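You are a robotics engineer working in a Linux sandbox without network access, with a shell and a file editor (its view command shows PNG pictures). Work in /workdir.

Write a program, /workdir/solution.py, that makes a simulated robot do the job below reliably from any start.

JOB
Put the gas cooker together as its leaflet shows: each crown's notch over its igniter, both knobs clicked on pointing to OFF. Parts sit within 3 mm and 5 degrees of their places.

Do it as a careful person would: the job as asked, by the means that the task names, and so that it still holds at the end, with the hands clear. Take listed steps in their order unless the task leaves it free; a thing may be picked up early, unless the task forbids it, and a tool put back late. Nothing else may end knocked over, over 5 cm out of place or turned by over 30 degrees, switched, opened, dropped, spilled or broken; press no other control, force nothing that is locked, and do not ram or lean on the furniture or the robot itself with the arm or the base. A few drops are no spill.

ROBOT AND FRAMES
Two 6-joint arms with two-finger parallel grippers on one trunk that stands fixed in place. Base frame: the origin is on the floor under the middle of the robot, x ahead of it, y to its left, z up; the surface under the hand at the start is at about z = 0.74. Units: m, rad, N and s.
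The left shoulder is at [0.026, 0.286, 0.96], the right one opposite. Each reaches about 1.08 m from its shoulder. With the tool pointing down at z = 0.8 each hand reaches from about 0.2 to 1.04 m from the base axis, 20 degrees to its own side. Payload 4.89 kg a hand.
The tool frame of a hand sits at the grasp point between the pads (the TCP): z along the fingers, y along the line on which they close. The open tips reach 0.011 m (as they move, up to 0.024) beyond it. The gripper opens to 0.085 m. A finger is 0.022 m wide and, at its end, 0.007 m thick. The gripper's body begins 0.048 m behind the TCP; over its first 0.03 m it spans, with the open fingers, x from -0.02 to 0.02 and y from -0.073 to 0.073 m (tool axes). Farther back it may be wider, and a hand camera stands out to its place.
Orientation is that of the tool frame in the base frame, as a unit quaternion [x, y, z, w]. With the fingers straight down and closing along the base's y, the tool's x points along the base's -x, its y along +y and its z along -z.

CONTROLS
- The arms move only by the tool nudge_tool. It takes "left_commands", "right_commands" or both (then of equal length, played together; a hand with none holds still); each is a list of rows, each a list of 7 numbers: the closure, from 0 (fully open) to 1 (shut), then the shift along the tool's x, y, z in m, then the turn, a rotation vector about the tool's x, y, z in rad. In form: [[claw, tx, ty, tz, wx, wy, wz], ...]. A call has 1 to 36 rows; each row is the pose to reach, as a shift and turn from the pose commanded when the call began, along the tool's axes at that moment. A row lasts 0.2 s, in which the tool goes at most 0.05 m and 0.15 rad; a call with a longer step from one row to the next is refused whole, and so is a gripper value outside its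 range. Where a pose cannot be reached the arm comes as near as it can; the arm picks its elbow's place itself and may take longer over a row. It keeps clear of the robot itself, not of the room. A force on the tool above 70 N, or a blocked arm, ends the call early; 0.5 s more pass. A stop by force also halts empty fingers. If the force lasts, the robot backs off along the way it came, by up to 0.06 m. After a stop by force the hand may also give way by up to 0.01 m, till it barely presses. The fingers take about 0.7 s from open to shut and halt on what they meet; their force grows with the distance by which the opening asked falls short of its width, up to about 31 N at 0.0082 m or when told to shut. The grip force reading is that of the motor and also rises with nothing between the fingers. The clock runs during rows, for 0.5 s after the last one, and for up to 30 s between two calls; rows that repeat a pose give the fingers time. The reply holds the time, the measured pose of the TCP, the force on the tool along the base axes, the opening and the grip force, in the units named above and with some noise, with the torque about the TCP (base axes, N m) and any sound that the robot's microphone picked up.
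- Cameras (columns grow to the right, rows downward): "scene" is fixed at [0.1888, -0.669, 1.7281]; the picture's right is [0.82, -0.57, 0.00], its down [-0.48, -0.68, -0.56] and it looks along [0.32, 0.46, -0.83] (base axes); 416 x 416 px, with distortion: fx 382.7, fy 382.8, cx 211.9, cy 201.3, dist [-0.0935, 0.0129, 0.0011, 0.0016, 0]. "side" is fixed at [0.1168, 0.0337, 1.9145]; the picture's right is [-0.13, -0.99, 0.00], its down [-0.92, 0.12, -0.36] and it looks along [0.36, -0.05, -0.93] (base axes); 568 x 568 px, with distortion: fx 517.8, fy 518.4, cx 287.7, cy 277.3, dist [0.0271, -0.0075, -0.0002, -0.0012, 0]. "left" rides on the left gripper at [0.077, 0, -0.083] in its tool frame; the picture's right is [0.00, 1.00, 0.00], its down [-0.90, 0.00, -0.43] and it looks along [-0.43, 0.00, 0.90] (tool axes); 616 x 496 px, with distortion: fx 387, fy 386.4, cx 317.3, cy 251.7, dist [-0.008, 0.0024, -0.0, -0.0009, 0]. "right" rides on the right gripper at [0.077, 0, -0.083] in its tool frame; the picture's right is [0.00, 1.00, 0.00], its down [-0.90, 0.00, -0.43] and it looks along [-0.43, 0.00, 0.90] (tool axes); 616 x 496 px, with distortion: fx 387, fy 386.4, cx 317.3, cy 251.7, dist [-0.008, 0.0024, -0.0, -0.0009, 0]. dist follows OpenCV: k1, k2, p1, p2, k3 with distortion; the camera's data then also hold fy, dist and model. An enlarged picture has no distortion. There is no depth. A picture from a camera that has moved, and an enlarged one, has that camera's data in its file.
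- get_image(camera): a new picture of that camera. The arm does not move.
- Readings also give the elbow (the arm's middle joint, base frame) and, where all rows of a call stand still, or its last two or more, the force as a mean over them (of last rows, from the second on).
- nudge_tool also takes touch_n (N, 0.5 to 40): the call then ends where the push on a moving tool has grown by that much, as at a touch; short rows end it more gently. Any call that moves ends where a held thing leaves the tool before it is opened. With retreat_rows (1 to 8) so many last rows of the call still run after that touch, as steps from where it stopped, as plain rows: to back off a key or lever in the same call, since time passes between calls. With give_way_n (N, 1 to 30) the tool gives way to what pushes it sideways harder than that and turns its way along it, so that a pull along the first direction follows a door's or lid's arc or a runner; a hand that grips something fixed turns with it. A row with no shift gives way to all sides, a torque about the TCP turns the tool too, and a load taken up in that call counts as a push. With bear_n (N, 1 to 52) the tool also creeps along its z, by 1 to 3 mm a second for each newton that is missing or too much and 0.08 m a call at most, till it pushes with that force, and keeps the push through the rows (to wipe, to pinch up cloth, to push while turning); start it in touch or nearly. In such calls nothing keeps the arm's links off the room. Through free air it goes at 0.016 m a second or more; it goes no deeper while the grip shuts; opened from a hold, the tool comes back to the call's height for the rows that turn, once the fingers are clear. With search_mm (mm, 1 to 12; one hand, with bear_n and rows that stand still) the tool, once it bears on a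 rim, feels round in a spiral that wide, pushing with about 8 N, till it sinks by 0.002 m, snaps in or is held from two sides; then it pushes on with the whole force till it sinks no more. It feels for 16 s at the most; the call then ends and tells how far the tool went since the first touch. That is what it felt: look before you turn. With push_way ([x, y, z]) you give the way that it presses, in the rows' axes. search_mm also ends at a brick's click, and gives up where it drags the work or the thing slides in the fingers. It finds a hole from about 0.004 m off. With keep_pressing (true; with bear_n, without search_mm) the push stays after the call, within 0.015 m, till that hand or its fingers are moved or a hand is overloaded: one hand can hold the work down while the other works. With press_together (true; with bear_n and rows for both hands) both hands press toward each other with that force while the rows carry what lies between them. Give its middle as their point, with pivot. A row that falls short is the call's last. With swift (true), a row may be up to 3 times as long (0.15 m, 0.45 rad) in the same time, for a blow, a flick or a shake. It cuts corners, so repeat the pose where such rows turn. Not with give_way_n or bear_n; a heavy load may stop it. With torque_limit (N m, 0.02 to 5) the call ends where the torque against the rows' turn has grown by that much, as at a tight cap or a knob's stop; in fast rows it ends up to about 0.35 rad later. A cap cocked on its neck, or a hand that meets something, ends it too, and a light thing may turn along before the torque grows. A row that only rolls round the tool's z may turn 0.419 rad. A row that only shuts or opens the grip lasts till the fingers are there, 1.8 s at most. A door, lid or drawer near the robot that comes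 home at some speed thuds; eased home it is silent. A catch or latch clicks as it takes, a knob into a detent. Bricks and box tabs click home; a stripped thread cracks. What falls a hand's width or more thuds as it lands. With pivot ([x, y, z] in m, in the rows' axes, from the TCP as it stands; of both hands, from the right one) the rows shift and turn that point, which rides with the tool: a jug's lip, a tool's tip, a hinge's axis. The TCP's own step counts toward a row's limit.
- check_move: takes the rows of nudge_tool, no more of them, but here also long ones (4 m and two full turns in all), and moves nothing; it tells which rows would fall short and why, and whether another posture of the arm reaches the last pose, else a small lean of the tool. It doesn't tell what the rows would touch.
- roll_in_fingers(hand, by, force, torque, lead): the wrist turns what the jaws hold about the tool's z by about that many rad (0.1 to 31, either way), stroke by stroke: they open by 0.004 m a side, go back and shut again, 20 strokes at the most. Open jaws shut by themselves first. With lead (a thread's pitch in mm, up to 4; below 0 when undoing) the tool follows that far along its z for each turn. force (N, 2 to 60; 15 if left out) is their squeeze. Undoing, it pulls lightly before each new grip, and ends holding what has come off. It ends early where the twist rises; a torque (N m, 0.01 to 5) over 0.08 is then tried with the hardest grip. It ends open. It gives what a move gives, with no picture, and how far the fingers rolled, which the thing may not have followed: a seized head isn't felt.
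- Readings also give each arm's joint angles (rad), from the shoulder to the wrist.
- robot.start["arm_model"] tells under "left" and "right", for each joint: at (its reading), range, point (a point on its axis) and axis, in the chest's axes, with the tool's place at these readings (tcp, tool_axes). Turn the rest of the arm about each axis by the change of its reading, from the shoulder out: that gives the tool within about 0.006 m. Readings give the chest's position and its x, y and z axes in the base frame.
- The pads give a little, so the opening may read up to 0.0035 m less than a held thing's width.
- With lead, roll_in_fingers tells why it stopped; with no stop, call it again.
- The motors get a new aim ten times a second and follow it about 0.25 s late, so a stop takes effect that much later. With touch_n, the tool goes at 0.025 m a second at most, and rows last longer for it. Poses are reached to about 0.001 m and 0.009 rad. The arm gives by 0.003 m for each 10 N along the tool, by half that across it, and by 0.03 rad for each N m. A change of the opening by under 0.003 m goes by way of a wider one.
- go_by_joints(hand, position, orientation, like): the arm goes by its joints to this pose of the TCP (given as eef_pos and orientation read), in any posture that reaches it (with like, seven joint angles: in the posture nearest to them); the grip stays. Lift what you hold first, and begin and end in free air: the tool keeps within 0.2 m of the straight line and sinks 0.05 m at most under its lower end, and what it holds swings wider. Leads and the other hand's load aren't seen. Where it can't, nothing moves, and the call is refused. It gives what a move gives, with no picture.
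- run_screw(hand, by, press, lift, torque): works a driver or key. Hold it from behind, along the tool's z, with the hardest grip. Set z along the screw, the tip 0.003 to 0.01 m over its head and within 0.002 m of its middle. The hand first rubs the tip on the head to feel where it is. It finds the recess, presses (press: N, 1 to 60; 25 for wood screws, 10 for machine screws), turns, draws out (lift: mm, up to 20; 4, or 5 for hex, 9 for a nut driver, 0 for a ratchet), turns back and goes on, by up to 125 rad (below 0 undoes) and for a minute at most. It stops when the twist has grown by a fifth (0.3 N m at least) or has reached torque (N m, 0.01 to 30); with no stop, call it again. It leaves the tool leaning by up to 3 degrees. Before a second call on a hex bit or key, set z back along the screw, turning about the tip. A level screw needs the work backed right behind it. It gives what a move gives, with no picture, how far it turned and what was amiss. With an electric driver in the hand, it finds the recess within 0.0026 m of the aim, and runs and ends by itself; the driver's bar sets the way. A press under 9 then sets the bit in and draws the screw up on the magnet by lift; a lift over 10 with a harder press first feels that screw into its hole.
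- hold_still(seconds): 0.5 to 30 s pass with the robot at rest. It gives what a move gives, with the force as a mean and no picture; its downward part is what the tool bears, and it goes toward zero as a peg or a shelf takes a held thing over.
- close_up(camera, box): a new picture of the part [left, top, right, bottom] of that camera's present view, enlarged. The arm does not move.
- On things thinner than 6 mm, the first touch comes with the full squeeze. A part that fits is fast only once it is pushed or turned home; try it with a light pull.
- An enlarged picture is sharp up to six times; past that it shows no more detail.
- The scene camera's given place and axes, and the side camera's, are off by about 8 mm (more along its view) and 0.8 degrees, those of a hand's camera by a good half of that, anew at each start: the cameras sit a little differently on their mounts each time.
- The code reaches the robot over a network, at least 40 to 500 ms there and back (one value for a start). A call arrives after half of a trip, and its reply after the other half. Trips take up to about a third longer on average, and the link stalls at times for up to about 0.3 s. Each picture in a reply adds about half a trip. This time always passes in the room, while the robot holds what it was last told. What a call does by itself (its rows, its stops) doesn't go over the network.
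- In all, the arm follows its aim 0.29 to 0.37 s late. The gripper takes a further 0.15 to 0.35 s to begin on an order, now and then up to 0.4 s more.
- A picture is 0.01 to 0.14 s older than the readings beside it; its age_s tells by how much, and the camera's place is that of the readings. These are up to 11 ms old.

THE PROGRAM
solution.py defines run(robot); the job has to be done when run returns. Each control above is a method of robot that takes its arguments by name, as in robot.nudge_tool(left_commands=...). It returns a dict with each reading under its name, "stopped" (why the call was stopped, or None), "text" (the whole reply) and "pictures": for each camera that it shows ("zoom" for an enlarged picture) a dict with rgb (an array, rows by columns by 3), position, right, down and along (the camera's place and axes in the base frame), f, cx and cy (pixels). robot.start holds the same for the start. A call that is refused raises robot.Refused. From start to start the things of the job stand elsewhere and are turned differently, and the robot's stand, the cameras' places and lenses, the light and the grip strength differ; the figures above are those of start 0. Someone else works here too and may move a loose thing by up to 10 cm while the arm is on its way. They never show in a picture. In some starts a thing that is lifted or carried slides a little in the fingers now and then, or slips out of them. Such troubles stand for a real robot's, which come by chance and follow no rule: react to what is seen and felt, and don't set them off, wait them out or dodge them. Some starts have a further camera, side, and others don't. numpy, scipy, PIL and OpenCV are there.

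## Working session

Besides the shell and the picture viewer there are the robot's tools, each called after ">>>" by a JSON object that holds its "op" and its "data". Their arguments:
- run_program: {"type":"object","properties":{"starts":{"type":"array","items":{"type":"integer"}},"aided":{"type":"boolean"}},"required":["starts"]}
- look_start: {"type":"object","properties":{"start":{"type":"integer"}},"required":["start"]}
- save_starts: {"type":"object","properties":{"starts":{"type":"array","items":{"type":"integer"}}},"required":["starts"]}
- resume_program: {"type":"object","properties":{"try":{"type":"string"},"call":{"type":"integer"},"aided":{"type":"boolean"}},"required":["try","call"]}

Start 0 reads:
t: 0.0
left_eef_pos: [0.5374, 0.159, 1.0706]
left_orientation: [0.0, 1.0, 0.0, 0.0]
left_wrist_force: [-1.2, 0.0, -0.3]
left_torque: [-0.01, 0.01, -0.01]
left_gripper_width: 0.085
left_grasp_force: 0.1
left_joint angles: [0.251, 0.098, 0.0, 1.653, 1.752, 1.571, 0.251]
left_elbow: [0.0988, 0.4022, 1.3797]
right_eef_pos: [0.6315, -0.255, 1.0851]
right_orientation: [0.0, 1.0, 0.0, 0.0]
right_wrist_force: [-0.4, 0.7, -0.1]
right_torque: [-0.02, -0.01, -0.02]
right_gripper_width: 0.085
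right_grasp_force: 0.0
right_joint angles: [0.054, 0.215, 0.0, 1.48, 1.695, 1.571, 0.054]
right_elbow: [0.1523, -0.4091, 1.3761]
chest position: [-0.0002, 0.0002, 0.96]
chest axes: [[1.0, 0.0, 0.0], [0.0, 1.0, 0.0], [0.0, 0.0, 1.0]]
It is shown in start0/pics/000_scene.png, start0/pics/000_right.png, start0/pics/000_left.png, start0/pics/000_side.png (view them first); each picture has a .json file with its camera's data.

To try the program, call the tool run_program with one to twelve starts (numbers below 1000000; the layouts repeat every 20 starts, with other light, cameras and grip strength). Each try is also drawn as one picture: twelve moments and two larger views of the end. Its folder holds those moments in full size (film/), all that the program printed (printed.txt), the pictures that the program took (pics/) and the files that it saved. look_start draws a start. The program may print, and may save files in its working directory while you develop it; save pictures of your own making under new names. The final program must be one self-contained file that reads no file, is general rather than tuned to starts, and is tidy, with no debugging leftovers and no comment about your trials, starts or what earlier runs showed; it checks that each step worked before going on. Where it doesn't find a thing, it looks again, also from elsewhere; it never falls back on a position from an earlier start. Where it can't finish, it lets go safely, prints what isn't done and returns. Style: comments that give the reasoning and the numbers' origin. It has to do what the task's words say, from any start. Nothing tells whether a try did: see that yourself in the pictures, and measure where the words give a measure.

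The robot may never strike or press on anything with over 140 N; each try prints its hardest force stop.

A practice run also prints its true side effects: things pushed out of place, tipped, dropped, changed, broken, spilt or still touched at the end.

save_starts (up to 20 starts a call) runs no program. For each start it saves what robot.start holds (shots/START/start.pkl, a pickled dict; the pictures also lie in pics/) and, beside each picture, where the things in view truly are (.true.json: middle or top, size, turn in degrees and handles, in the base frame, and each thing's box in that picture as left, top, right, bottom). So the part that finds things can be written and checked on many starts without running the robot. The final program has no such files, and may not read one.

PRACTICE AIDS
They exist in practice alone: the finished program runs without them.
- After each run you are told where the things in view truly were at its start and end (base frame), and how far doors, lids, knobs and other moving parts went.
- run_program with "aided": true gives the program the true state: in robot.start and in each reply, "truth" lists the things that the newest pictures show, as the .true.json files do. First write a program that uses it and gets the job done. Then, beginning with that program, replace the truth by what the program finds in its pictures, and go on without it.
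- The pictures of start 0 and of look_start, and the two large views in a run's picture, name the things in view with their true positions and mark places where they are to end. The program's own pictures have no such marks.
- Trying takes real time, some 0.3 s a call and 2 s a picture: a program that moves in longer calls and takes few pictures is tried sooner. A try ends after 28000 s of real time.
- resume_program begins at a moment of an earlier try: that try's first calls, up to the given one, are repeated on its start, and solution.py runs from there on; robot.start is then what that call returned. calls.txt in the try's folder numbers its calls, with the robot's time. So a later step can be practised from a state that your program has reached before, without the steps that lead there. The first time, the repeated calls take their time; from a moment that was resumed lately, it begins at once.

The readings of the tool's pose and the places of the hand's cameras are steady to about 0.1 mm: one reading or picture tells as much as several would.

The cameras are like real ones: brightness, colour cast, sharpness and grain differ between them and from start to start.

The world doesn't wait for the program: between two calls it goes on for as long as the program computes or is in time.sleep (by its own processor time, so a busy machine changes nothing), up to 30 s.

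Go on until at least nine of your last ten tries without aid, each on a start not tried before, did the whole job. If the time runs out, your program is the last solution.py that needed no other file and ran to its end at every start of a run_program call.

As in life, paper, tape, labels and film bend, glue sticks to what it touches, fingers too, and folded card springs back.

```bash
cd /workdir; ls -laR . | head -50; cat start0/pics/*.json | head -200; nproc; free -g; python3 -c "import numpy, scipy, cv2, PIL; print(numpy.__version__, scipy.__version__, cv2.__version__, PIL.__version__)"
```

```text
.:
total 16
drwxr-xr-x  4 agent agent 4096 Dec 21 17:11 .
drwxr-xr-x 22 root  root  4096 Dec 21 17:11 ..
drwxr-xr-x  2 agent agent 4096 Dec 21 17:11 pics
drwxr-xr-x  3 agent agent 4096 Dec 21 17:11 start0

./pics:
total 8
drwxr-xr-x 2 agent agent 4096 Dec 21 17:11 .
drwxr-xr-x 4 agent agent 4096 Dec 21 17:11 ..

./start0:
total 12
drwxr-xr-x 3 agent agent 4096 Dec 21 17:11 .
drwxr-xr-x 4 agent agent 4096 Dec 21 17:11 ..
drwxr-xr-x 2 agent agent 4096 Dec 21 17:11 pics

./start0/pics:
total 1396
drwxr-xr-x 2 agent agent   4096 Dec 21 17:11 .
drwxr-xr-x 3 agent agent   4096 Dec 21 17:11 ..
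-rw-r--r-- 1 agent agent    271 Jan  1  1970 000_left.json
-rw-r--r-- 1 agent agent 378196 Jan  1  1970 000_left.png
-rw-r--r-- 1 agent agent    272 Jan  1  1970 000_right.json
-rw-r--r-- 1 agent agent 357336 Jan  1  1970 000_right.png
-rw-r--r-- 1 agent agent    275 Jan  1  1970 000_scene.json
-rw-r--r-- 1 agent agent 250350 Jan  1  1970 000_scene.png
-rw-r--r-- 1 agent agent    279 Jan  1  1970 000_side.json
-rw-r--r-- 1 agent agent 408353 Jan  1  1970 000_side.png
{"position": [0.4625, 0.1607, 1.1537], "right": [0.0004, 1.0, 0.0006], "down": [0.9026, -0.0006, 0.4305], "along": [0.4305, 0.0004, -0.9026], "f": 387.0, "cx": 317.3, "cy": 251.7, "fy": 386.4, "dist": [-0.008, 0.0024, -0.0, -0.0009, 0], "model": "radial", "age_s": 0.116}{"position": [0.5546, -0.2557, 1.1682], "right": [0.0008, 1.0, 0.0009], "down": [0.9028, -0.0011, 0.4301], "along": [0.4301, 0.0005, -0.9028], "f": 387.0, "cx": 317.3, "cy": 251.7, "fy": 386.4, "dist": [-0.008, 0.0024, -0.0, -0.0009, 0], "model": "radial", "age_s": 0.096}{"position": [0.1888, -0.669, 1.7281], "right": [0.8195, -0.5731, 0.0], "down": [-0.4761, -0.6808, -0.5566], "along": [0.319, 0.4561, -0.8308], "f": 382.7, "cx": 211.9, "cy": 201.3, "fy": 382.8, "dist": [-0.0935, 0.0129, 0.0011, 0.0016, 0], "model": "radial", "age_s": 0.126}{"position": [0.1168, 0.0337, 1.9145], "right": [-0.1274, -0.9918, 0.0], "down": [-0.9247, 0.1188, -0.3616], "along": [0.3587, -0.0461, -0.9323], "f": 517.8, "cx": 287.7, "cy": 277.3, "fy": 518.4, "dist": [0.0271, -0.0075, -0.0002, -0.0012, 0], "model": "radial", "age_s": 0.111}2
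               total        used        free      shared  buff/cache   available
Mem:               3           0           3           0           0           3
Swap:              0           0           0
2.3.5 1.16.1 4.12.0 12.3.0
```

View /workdir/start0/pics/000_scene.png

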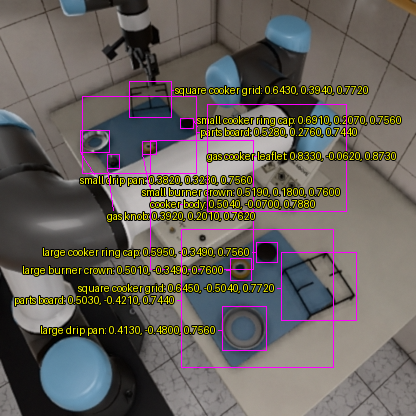

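View /workdir/start0/pics/000_right.png

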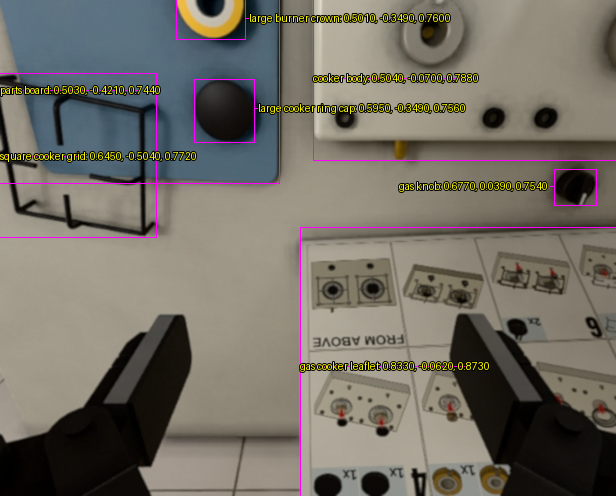

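View /workdir/start0/pics/000_left.png

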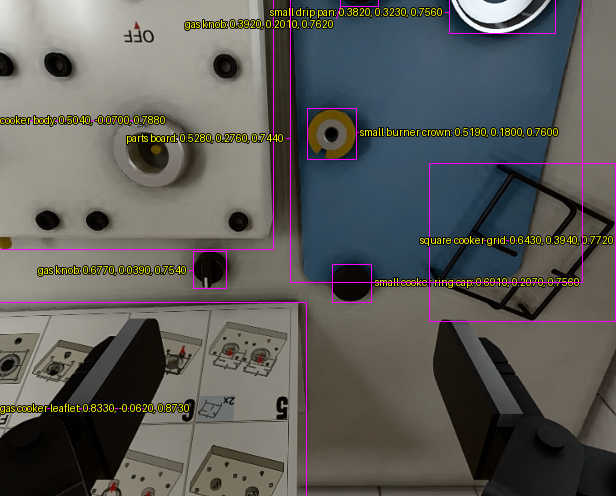

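View /workdir/start0/pics/000_side.png

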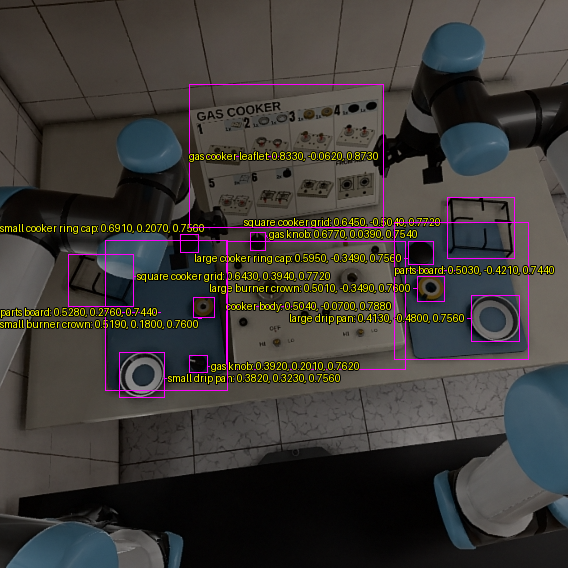

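>>> {"op": "save_starts", "data": {"starts": [0,1,2,3,4,5,6,7,8,9,10,11,12,13,14,15,16,17,18,19]}}

```text
shots/0: start.pkl, pics/000_scene.true.json, pics/000_right.true.json, pics/000_left.true.json, pics/000_side.true.json
shots/1: start.pkl, pics/000_scene.true.json, pics/000_right.true.json, pics/000_left.true.json, pics/000_side.true.json
shots/2: start.pkl, pics/000_scene.true.json, pics/000_right.true.json, pics/000_left.true.json, pics/000_side.true.json
shots/3: start.pkl, pics/000_scene.true.json, pics/000_right.true.json, pics/000_left.true.json, pics/000_side.true.json
shots/4: start.pkl, pics/000_scene.true.json, pics/000_right.true.json, pics/000_left.true.json, pics/000_side.true.json
shots/5: start.pkl, pics/000_scene.true.json, pics/000_right.true.json, pics/000_left.true.json, pics/000_side.true.json
shots/6: start.pkl, pics/000_scene.true.json, pics/000_right.true.json, pics/000_left.true.json, pics/000_side.true.json
shots/7: start.pkl, pics/000_scene.true.json, pics/000_right.true.json, pics/000_left.true.json, pics/000_side.true.json
shots/8: start.pkl, pics/000_scene.true.json, pics/000_right.true.json, pics/000_left.true.json, pics/000_side.true.json
shots/9: start.pkl, pics/000_scene.true.json, pics/000_right.true.json, pics/000_left.true.json, pics/000_side.true.json
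shots/10: start.pkl, pics/000_scene.true.json, pics/000_right.true.json, pics/000_left.true.json, pics/000_side.true.json
shots/11: start.pkl, pics/000_scene.true.json, pics/000_right.true.json, pics/000_left.true.json, pics/000_side.true.json
shots/12: start.pkl, pics/000_scene.true.json, pics/000_right.true.json, pics/000_left.true.json, pics/000_side.true.json
shots/13: start.pkl, pics/000_scene.true.json, pics/000_right.true.json, pics/000_left.true.json, pics/000_side.true.json
shots/14: start.pkl, pics/000_scene.true.json, pics/000_right.true.json, pics/000_left.true.json, pics/000_side.true.json
shots/15: start.pkl, pics/000_scene.true.json, pics/000_right.true.json, pics/000_left.true.json, pics/000_side.true.json
shots/16: start.pkl, pics/000_scene.true.json, pics/000_right.true.json, pics/000_left.true.json, pics/000_side.true.json
shots/17: start.pkl, pics/000_scene.true.json, pics/000_right.true.json, pics/000_left.true.json, pics/000_side.true.json
shots/18: start.pkl, pics/000_scene.true.json, pics/000_right.true.json, pics/000_left.true.json, pics/000_side.true.json
shots/19: start.pkl, pics/000_scene.true.json, pics/000_right.true.json, pics/000_left.true.json, pics/000_side.true.json
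```

```bash
cd /workdir; ls shots/0 shots/0/pics; cat shots/0/pics/000_side.true.json; echo; python3 -c "
import pickle
s=pickle.load(open('shots/0/start.pkl','rb'))
for k,v in s.items():
    if k=='pictures':
        for c,p in v.items(): print(c,{a:(b.shape if a=='rgb' else b) for a,b in p.items()})
    else: print(k,v)
"; for i in $(seq 0 19); do ls shots/$i/pics | grep png | tr '\n' ' '; echo; done
```

```text
shots/0:
pics
start.pkl

shots/0/pics:
000_left.json
000_left.png
000_left.true.json
000_right.json
000_right.png
000_right.true.json
000_scene.json
000_scene.png
000_scene.true.json
000_side.json
000_side.png
000_side.true.json
{"time_s": 0.0, "things": [{"name": "cooker body", "centre": [0.504, -0.07, 0.788], "size": [0.376, 0.272, 0.096], "yaw": -90.0, "tilt": 0, "foot_top_z": [0.74, 0.836], "box": [226, 241, 405, 369]}, {"name": "large drip pan", "centre": [0.413, -0.48, 0.756], "size": [0.108, 0.108, 0.016], "yaw": -57.0, "tilt": 0, "foot_top_z": [0.748, 0.764], "box": [471, 295, 519, 341]}, {"name": "large burner crown", "centre": [0.501, -0.349, 0.76], "size": [0.057, 0.057, 0.024], "yaw": 137.0, "tilt": 0, "foot_top_z": [0.748, 0.772], "box": [417, 276, 444, 301]}, {"name": "large cooker ring cap", "centre": [0.595, -0.349, 0.756], "size": [0.059, 0.059, 0.016], "yaw": -21.0, "tilt": 0, "foot_top_z": [0.748, 0.764], "box": [408, 241, 433, 264]}, {"name": "square cooker grid", "centre": [0.645, -0.504, 0.772], "size": [0.143, 0.143, 0.056], "yaw": 78.0, "tilt": 3, "foot_top_z": [0.74, 0.804], "box": [447, 197, 514, 258]}, {"name": "small drip pan", "centre": [0.382, 0.323, 0.756], "size": [0.096, 0.096, 0.016], "yaw": -170.0, "tilt": 0, "foot_top_z": [0.748, 0.764], "box": [119, 352, 164, 397]}, {"name": "small burner crown", "centre": [0.519, 0.18, 0.76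], "size": [0.045, 0.045, 0.024], "yaw": -26.0, "tilt": 0, "foot_top_z": [0.748, 0.772], "box": [193, 297, 214, 317]}, {"name": "small cooker ring cap", "centre": [0.691, 0.207, 0.756], "size": [0.047, 0.047, 0.016], "yaw": 80.0, "tilt": 0, "foot_top_z": [0.748, 0.764], "box": [180, 234, 198, 252]}, {"name": "square cooker grid", "centre": [0.643, 0.394, 0.772], "size": [0.143, 0.143, 0.056], "yaw": 156.0, "tilt": 3, "foot_top_z": [0.74, 0.804], "box": [68, 254, 133, 306]}, {"name": "gas knob", "centre": [0.677, 0.039, 0.754], "size": [0.036, 0.036, 0.028], "yaw": -94.0, "tilt": 0, "foot_top_z": [0.74, 0.768], "box": [250, 232, 265, 250]}, {"name": "gas knob", "centre": [0.392, 0.201, 0.762], "size": [0.036, 0.036, 0.028], "yaw": -20.0, "tilt": 0, "foot_top_z": [0.748, 0.776], "box": [189, 355, 207, 372]}, {"name": "parts board", "centre": [0.528, 0.276, 0.744], "size": [0.26, 0.33, 0.008], "yaw": -88.0, "tilt": 0, "foot_top_z": [0.74, 0.748], "box": [105, 240, 227, 390]}, {"name": "gas cooker leaflet", "centre": [0.833, -0.062, 0.873], "size": [0.42, 0.193, 0.265], "yaw": -87.0, "tilt": 0, "foot_top_z": [0.74, 1.005], "box": [189, 84, 383, 227]}, {"name": "parts board", "centre": [0.503, -0.421, 0.744], "size": [0.26, 0.33, 0.008], "yaw": -93.0, "tilt": 0, "foot_top_z": [0.74, 0.748], "box": [394, 222, 528, 359]}]}
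stopped None
text t: 0.0
left_eef_pos: [0.5374, 0.159, 1.0706]
left_orientation: [0.0, 1.0, 0.0, 0.0]
left_wrist_force: [-1.2, 0.0, -0.3]
left_torque: [-0.01, 0.01, -0.01]
left_gripper_width: 0.085
left_grasp_force: 0.1
left_joint angles: [0.251, 0.098, 0.0, 1.653, 1.752, 1.571, 0.251]
left_elbow: [0.0988, 0.4022, 1.3797]
right_eef_pos: [0.6315, -0.255, 1.0851]
right_orientation: [0.0, 1.0, 0.0, 0.0]
right_wrist_force: [-0.4, 0.7, -0.1]
right_torque: [-0.02, -0.01, -0.02]
right_gripper_width: 0.085
right_grasp_force: 0.0
right_joint angles: [0.054, 0.215, 0.0, 1.48, 1.695, 1.571, 0.054]
right_elbow: [0.1523, -0.4091, 1.3761]
chest position: [-0.0002, 0.0002, 0.96]
chest axes: [[1.0, 0.0, 0.0], [0.0, 1.0, 0.0], [0.0, 0.0, 1.0]]
t 0.0
left_eef_pos [0.5374, 0.159, 1.0706]
left_orientation [0.0, 1.0, 0.0, 0.0]
left_wrist_force [-1.2, 0.0, -0.3]
left_torque [-0.01, 0.01, -0.01]
left_gripper_width 0.085
left_grasp_force 0.1
left_joint angles [0.251, 0.098, 0.0, 1.653, 1.752, 1.571, 0.251]
left_elbow [0.0988, 0.4022, 1.3797]
right_eef_pos [0.6315, -0.255, 1.0851]
right_orientation [0.0, 1.0, 0.0, 0.0]
right_wrist_force [-0.4, 0.7, -0.1]
right_torque [-0.02, -0.01, -0.02]
right_gripper_width 0.085
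right_grasp_force 0.0
right_joint angles [0.054, 0.215, 0.0, 1.48, 1.695, 1.571, 0.054]
right_elbow [0.1523, -0.4091, 1.3761]
chest position [-0.0002, 0.0002, 0.96]
chest axes [[1.0, 0.0, 0.0], [0.0, 1.0, 0.0], [0.0, 0.0, 1.0]]
scene {'position': array([ 0.1888, -0.669 ,  1.7281]), 'right': array([ 0.8195, -0.5731,  0.    ]), 'down': array([-0.4761, -0.6808, -0.5566]), 'along': array([ 0.319 ,  0.4561, -0.8308]), 'f': 382.7, 'cx': 211.9, 'cy': 201.3, 'fy': 382.8, 'dist': array([-0.0935,  0.0129,  0.0011,  0.0016,  0.    ]), 'model': 'radial', 'age_s': 0.126, 'rgb': (416, 416, 3)}
right {'position': array([ 0.5546, -0.2557,  1.1682]), 'right': array([8.e-04, 1.e+00, 9.e-04]), 'down': array([ 0.9028, -0.0011,  0.4301]), 'along': array([ 4.301e-01,  5.000e-04, -9.028e-01]), 'f': 387.0, 'cx': 317.3, 'cy': 251.7, 'fy': 386.4, 'dist': array([-0.008 ,  0.0024, -0.    , -0.0009,  0.    ]), 'model': 'radial', 'age_s': 0.096, 'rgb': (496, 616, 3)}
left {'position': array([0.4625, 0.1607, 1.1537]), 'right': array([4.e-04, 1.e+00, 6.e-04]), 'down': array([ 9.026e-01, -6.000e-04,  4.305e-01]), 'along': array([ 4.305e-01,  4.000e-04, -9.026e-01]), 'f': 387.0, 'cx': 317.3, 'cy': 251.7, 'fy': 386.4, 'dist': array([-0.008 ,  0.0024, -0.    , -0.0009,  0.    ]), 'model': 'radial', 'age_s': 0.116, 'rgb': (496, 616, 3)}
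side {'position': array([0.1168, 0.0337, 1.9145]), 'right': array([-0.1274, -0.9918,  0.    ]), 'down': array([-0.9247,  0.1188, -0.3616]), 'along': array([ 0.3587, -0.0461, -0.9323]), 'f': 517.8, 'cx': 287.7, 'cy': 277.3, 'fy': 518.4, 'dist': array([ 0.0271, -0.0075, -0.0002, -0.0012,  0.    ]), 'model': 'radial', 'age_s': 0.111, 'rgb': (568, 568, 3)}
arm_model {'left': {'at': [0.25098, 0.09791, 0.0, 1.65318, 1.75144, 1.57062, 0.25115], 'range': [[-2.96706, 2.96706], [-1.65806, 1.95477], [0.0, 0.0], [0.03491, 2.86234], [-1.15192, 4.76475], [-2.96706, 2.96706], [-3.05433, 3.05433]], 'point': [[0.06, 0.42, 0.0], [0.0257, 0.2863, 0.0], [0.0257, 0.2863, 0.0], [0.0985, 0.4029, 0.423], [0.4721, 0.3072, 0.3527], [0.4405, 0.1841, 0.3527], [0.5374, 0.1593, 0.2527]], 'axis': [[0.0, 0.0, -1.0], [0.2483, 0.9687, 0.0], [0.0, 0.0, 0.0], [0.2483, 0.9687, 0.0], [-0.2483, -0.9687, 0.0], [0.9687, -0.2483, 0.0003], [-0.0002, 0.0003, 1.0]], 'slides': [False, False, False, False, False, False, False], 'tcp': [0.5375, 0.1592, 0.1106], 'tool_axes': [[-1.0, -0.0002, -0.0002], [-0.0002, 1.0, -0.0003], [0.0002, -0.0003, -1.0]]}, 'right': {'at': [0.05393, 0.2145, 0.0, 1.47952, 1.69419, 1.5708, 0.05376], 'range': [[-2.96706, 2.96706], [-1.65806, 1.95477], [0.0, 0.0], [0.03491, 2.86234], [-1.15192, 4.76475], [-2.96706, 2.96706], [-3.05433, 3.05433]], 'point': [[0.06, -0.42, 0.0], [0.0526, -0.2822, 0.0], [0.0526, -0.2822, 0.0], [0.15, -0.4081, 0.4153], [0.5385, -0.3872, 0.367], [0.5316, -0.2604, 0.367], [0.6315, -0.255, 0.267]], 'axis': [[0.0, 0.0, 1.0], [-0.0538, 0.9985, 0.0], [0.0, 0.0, 0.0], [-0.0538, 0.9985, 0.0], [0.0538, -0.9985, 0.0], [-0.9985, -0.0538, 0.0], [0.0, 0.0, -1.0]], 'slides': [False, False, False, False, False, False, False], 'tcp': [0.6315, -0.255, 0.125], 'tool_axes': [[-1.0, 0.0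, 0.0], [0.0, 1.0, 0.0], [0.0, 0.0, -1.0]]}}
000_left.png 000_right.png 000_scene.png 000_side.png 
000_left.png 000_right.png 000_scene.png 000_side.png 
000_left.png 000_right.png 000_scene.png 000_side.png 
000_left.png 000_right.png 000_scene.png 000_side.png 
000_left.png 000_right.png 000_scene.png 000_side.png 
000_left.png 000_right.png 000_scene.png 000_side.png 
000_left.png 000_right.png 000_scene.png 000_side.png 
000_left.png 000_right.png 000_scene.png 000_side.png 
000_left.png 000_right.png 000_scene.png 000_side.png 
000_left.png 000_right.png 000_scene.png 000_side.png 
000_left.png 000_right.png 000_scene.png 000_side.png 
000_left.png 000_right.png 000_scene.png 000_side.png 
000_left.png 000_right.png 000_scene.png 000_side.png 
000_left.png 000_right.png 000_scene.png 000_side.png 
000_left.png 000_right.png 000_scene.png 000_side.png 
000_left.png 000_right.png 000_scene.png 000_side.png 
000_left.png 000_right.png 000_scene.png 000_side.png 
000_left.png 000_right.png 000_scene.png 000_side.png 
000_left.png 000_right.png 000_scene.png 000_side.png 
000_left.png 000_right.png 000_scene.png 000_side.png 
```

```bash
cd /workdir; mkdir -p v; cat > mont.py <<'E'
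import sys, numpy as np, cv2
def mont(ims, cols, size=None):
    if size: ims=[cv2.resize(i,size,interpolation=cv2.INTER_AREA if i.shape[1]>size[0] else cv2.INTER_CUBIC) for i in ims]
    h=max(i.shape[0] for i in ims); w=max(i.shape[1] for i in ims)
    rows=(len(ims)+cols-1)//cols
    out=np.zeros((rows*h,cols*w,3),np.uint8)
    for k,i in enumerate(ims):
        r,c=divmod(k,cols); out[r*h:r*h+i.shape[0],c*w:c*w+i.shape[1]]=i
    return out
if __name__=='__main__':
    out=sys.argv[1]; cols=int(sys.argv[2]); ims=[cv2.imread(f) for f in sys.argv[3:]]
    cv2.imwrite(out,mont(ims,cols))
E
python3 -c "
import cv2,numpy as np
from mont import mont
ims=[cv2.imread(f'shots/{i}/pics/000_side.png') for i in range(20)]
print([i.shape for i in ims])
print([cv2.imread(f'shots/{i}/pics/000_scene.png').shape for i in range(20)])
print([cv2.imread(f'shots/{i}/pics/000_left.png').shape for i in range(20)])
cv2.imwrite('v/side_a.png',mont(ims[:6],3))
cv2.imwrite('v/side_b.png',mont(ims[6:12],3))
ims=[cv2.imread(f'shots/{i}/pics/000_scene.png') for i in range(20)]
cv2.imwrite('v/scene_a.png',mont(ims[:12],4))
"
python3 - <<'E'
import json,glob
for i in range(20):
    th={}
    print('---',i)
    for c in ['side']:
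        for t in json.load(open(f'/workdir/shots/{i}/pics/000_{c}.true.json'))['things']:
            print('  ',t['name'].ljust(24),t['centre'],t['size'],t['yaw'],t['tilt'])
    if i>3: break
E
```

```text
[(568, 568, 3), (568, 568, 3), (568, 568, 3), (568, 568, 3), (568, 568, 3), (568, 568, 3), (568, 568, 3), (568, 568, 3), (568, 568, 3), (568, 568, 3), (568, 568, 3), (568, 568, 3), (568, 568, 3), (568, 568, 3), (568, 568, 3), (568, 568, 3), (568, 568, 3), (568, 568, 3), (568, 568, 3), (568, 568, 3)]
[(416, 416, 3), (416, 416, 3), (416, 416, 3), (416, 416, 3), (416, 416, 3), (416, 416, 3), (416, 416, 3), (416, 416, 3), (416, 416, 3), (416, 416, 3), (416, 416, 3), (416, 416, 3), (416, 416, 3), (416, 416, 3), (416, 416, 3), (416, 416, 3), (416, 416, 3), (416, 416, 3), (416, 416, 3), (416, 416, 3)]
[(496, 616, 3), (496, 616, 3), (496, 616, 3), (496, 616, 3), (496, 616, 3), (496, 616, 3), (496, 616, 3), (496, 616, 3), (496, 616, 3), (496, 616, 3), (496, 616, 3), (496, 616, 3), (496, 616, 3), (496, 616, 3), (496, 616, 3), (496, 616, 3), (496, 616, 3), (496, 616, 3), (496, 616, 3), (496, 616, 3)]
--- 0
   cooker body              [0.504, -0.07, 0.788] [0.376, 0.272, 0.096] -90.0 0
   large drip pan           [0.413, -0.48, 0.756] [0.108, 0.108, 0.016] -57.0 0
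   large burner crown       [0.501, -0.349, 0.76] [0.057, 0.057, 0.024] 137.0 0
   large cooker ring cap    [0.595, -0.349, 0.756] [0.059, 0.059, 0.016] -21.0 0
   square cooker grid       [0.645, -0.504, 0.772] [0.143, 0.143, 0.056] 78.0 3
   small drip pan           [0.382, 0.323, 0.756] [0.096, 0.096, 0.016] -170.0 0
   small burner crown       [0.519, 0.18, 0.76] [0.045, 0.045, 0.024] -26.0 0
   small cooker ring cap    [0.691, 0.207, 0.756] [0.047, 0.047, 0.016] 80.0 0
   square cooker grid       [0.643, 0.394, 0.772] [0.143, 0.143, 0.056] 156.0 3
   gas knob                 [0.677, 0.039, 0.754] [0.036, 0.036, 0.028] -94.0 0
   gas knob                 [0.392, 0.201, 0.762] [0.036, 0.036, 0.028] -20.0 0
   parts board              [0.528, 0.276, 0.744] [0.26, 0.33, 0.008] -88.0 0
   gas cooker leaflet       [0.833, -0.062, 0.873] [0.42, 0.193, 0.265] -87.0 0
   parts board              [0.503, -0.421, 0.744] [0.26, 0.33, 0.008] -93.0 0
--- 1
   cooker body              [0.554, 0.03, 0.788] [0.376, 0.272, 0.096] -90.0 0
   large drip pan           [0.44, -0.425, 0.756] [0.108, 0.108, 0.016] -70.0 0
   large burner crown       [0.448, -0.238, 0.76] [0.057, 0.057, 0.024] -146.0 0
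   large cooker ring cap    [0.564, -0.249, 0.756] [0.059, 0.059, 0.016] -105.0 0
   square cooker grid       [0.611, -0.404, 0.772] [0.143, 0.143, 0.056] 83.0 3
   small drip pan           [0.401, 0.503, 0.756] [0.096, 0.096, 0.016] 90.0 0
   small burner crown       [0.533, 0.459, 0.76] [0.045, 0.045, 0.024] 2.0 0
   small cooker ring cap    [0.393, 0.332, 0.756] [0.047, 0.047, 0.016] 38.0 0
   square cooker grid       [0.679, 0.464, 0.772] [0.143, 0.143, 0.056] -99.0 2
   gas knob                 [0.731, -0.118, 0.754] [0.036, 0.036, 0.028] 78.0 0
   gas knob                 [0.653, 0.313, 0.762] [0.036, 0.036, 0.028] -92.0 0
   parts board              [0.55, 0.399, 0.744] [0.26, 0.33, 0.008] -88.0 0
   parts board              [0.556, -0.325, 0.744] [0.26, 0.33, 0.008] -91.0 0
   gas cooker leaflet       [0.885, 0.014, 0.873] [0.42, 0.193, 0.265] -91.0 0
--- 2
   cooker body              [0.653, -0.036, 0.788] [0.376, 0.272, 0.096] 5.0 0
   large drip pan           [0.508, -0.463, 0.756] [0.108, 0.108, 0.016] 150.0 0
   large burner crown       [0.743, -0.365, 0.76] [0.057, 0.057, 0.024] -99.0 0
   large cooker ring cap    [0.639, -0.317, 0.756] [0.059, 0.059, 0.016] -90.0 0
   square cooker grid       [0.768, -0.515, 0.772] [0.143, 0.143, 0.056] 72.0 3
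   small drip pan           [0.608, 0.399, 0.755] [0.096, 0.096, 0.016] -74.0 9
   small burner crown       [0.519, 0.2, 0.76] [0.045, 0.045, 0.024] -64.0 0
   small cooker ring cap    [0.603, 0.205, 0.756] [0.047, 0.047, 0.016] -13.0 0
   square cooker grid       [0.819, 0.318, 0.772] [0.143, 0.143, 0.056] 94.0 3
   gas knob                 [0.596, -0.231, 0.754] [0.036, 0.036, 0.028] 146.0 0
   gas knob                 [0.697, 0.275, 0.762] [0.036, 0.036, 0.028] -100.0 0
   parts board              [0.654, 0.262, 0.744] [0.26, 0.33, 0.008] -90.0 0
   parts board              [0.654, -0.402, 0.744] [0.26, 0.33, 0.008] -90.0 0
--- 3
   cooker body              [0.654, -0.02, 0.788] [0.376, 0.272, 0.096] -90.0 0
   large drip pan           [0.534, -0.485, 0.756] [0.108, 0.108, 0.016] -79.0 9
   large burner crown       [0.544, -0.267, 0.76] [0.057, 0.057, 0.024] -145.0 0
   large cooker ring cap    [0.639, -0.267, 0.756] [0.059, 0.059, 0.016] -90.0 0
   square cooker grid       [0.749, -0.432, 0.772] [0.143, 0.143, 0.056] 93.0 3
   small drip pan           [0.541, 0.395, 0.756] [0.096, 0.096, 0.016] 98.0 0
   small burner crown       [0.532, 0.243, 0.76] [0.045, 0.045, 0.024] -6.0 0
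   small cooker ring cap    [0.656, 0.265, 0.756] [0.047, 0.047, 0.016] -75.0 0
   square cooker grid       [0.714, 0.45, 0.772] [0.143, 0.143, 0.056] 112.0 3
   gas knob                 [0.72, -0.289, 0.762] [0.036, 0.036, 0.028] 78.0 0
   gas knob                 [0.907, 0.317, 0.754] [0.036, 0.036, 0.028] -166.0 0
   parts board              [0.673, 0.335, 0.744] [0.26, 0.33, 0.008] -87.0 0
   parts board              [0.654, -0.352, 0.744] [0.26, 0.33, 0.008] -90.0 0
--- 4
   cooker body              [0.604, -0.07, 0.788] [0.376, 0.272, 0.096] -90.0 0
   large drip pan           [0.49, -0.495, 0.756] [0.108, 0.108, 0.016] -170.0 0
   large burner crown       [0.702, -0.394, 0.76] [0.057, 0.057, 0.024] -10.0 0
   large cooker ring cap    [0.554, -0.379, 0.756] [0.059, 0.059, 0.016] -83.0 0
   square cooker grid       [0.649, -0.532, 0.772] [0.143, 0.143, 0.056] 1.0 3
   small drip pan           [0.506, 0.37, 0.756] [0.096, 0.096, 0.016] -79.0 0
   small burner crown       [0.435, 0.22, 0.76] [0.045, 0.045, 0.024] 11.0 0
   small cooker ring cap    [0.624, 0.218, 0.756] [0.047, 0.047, 0.016] -75.0 0
   square cooker grid       [0.733, 0.364, 0.772] [0.143, 0.143, 0.056] -36.0 3
   gas knob                 [0.48, -0.377, 0.762] [0.036, 0.036, 0.028] 2.0 0
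   gas knob                 [0.738, 0.183, 0.762] [0.036, 0.036, 0.028] 168.0 0
   parts board              [0.598, 0.278, 0.744] [0.26, 0.33, 0.008] -95.0 0
   parts board              [0.604, -0.402, 0.744] [0.26, 0.33, 0.008] -90.0 0
```

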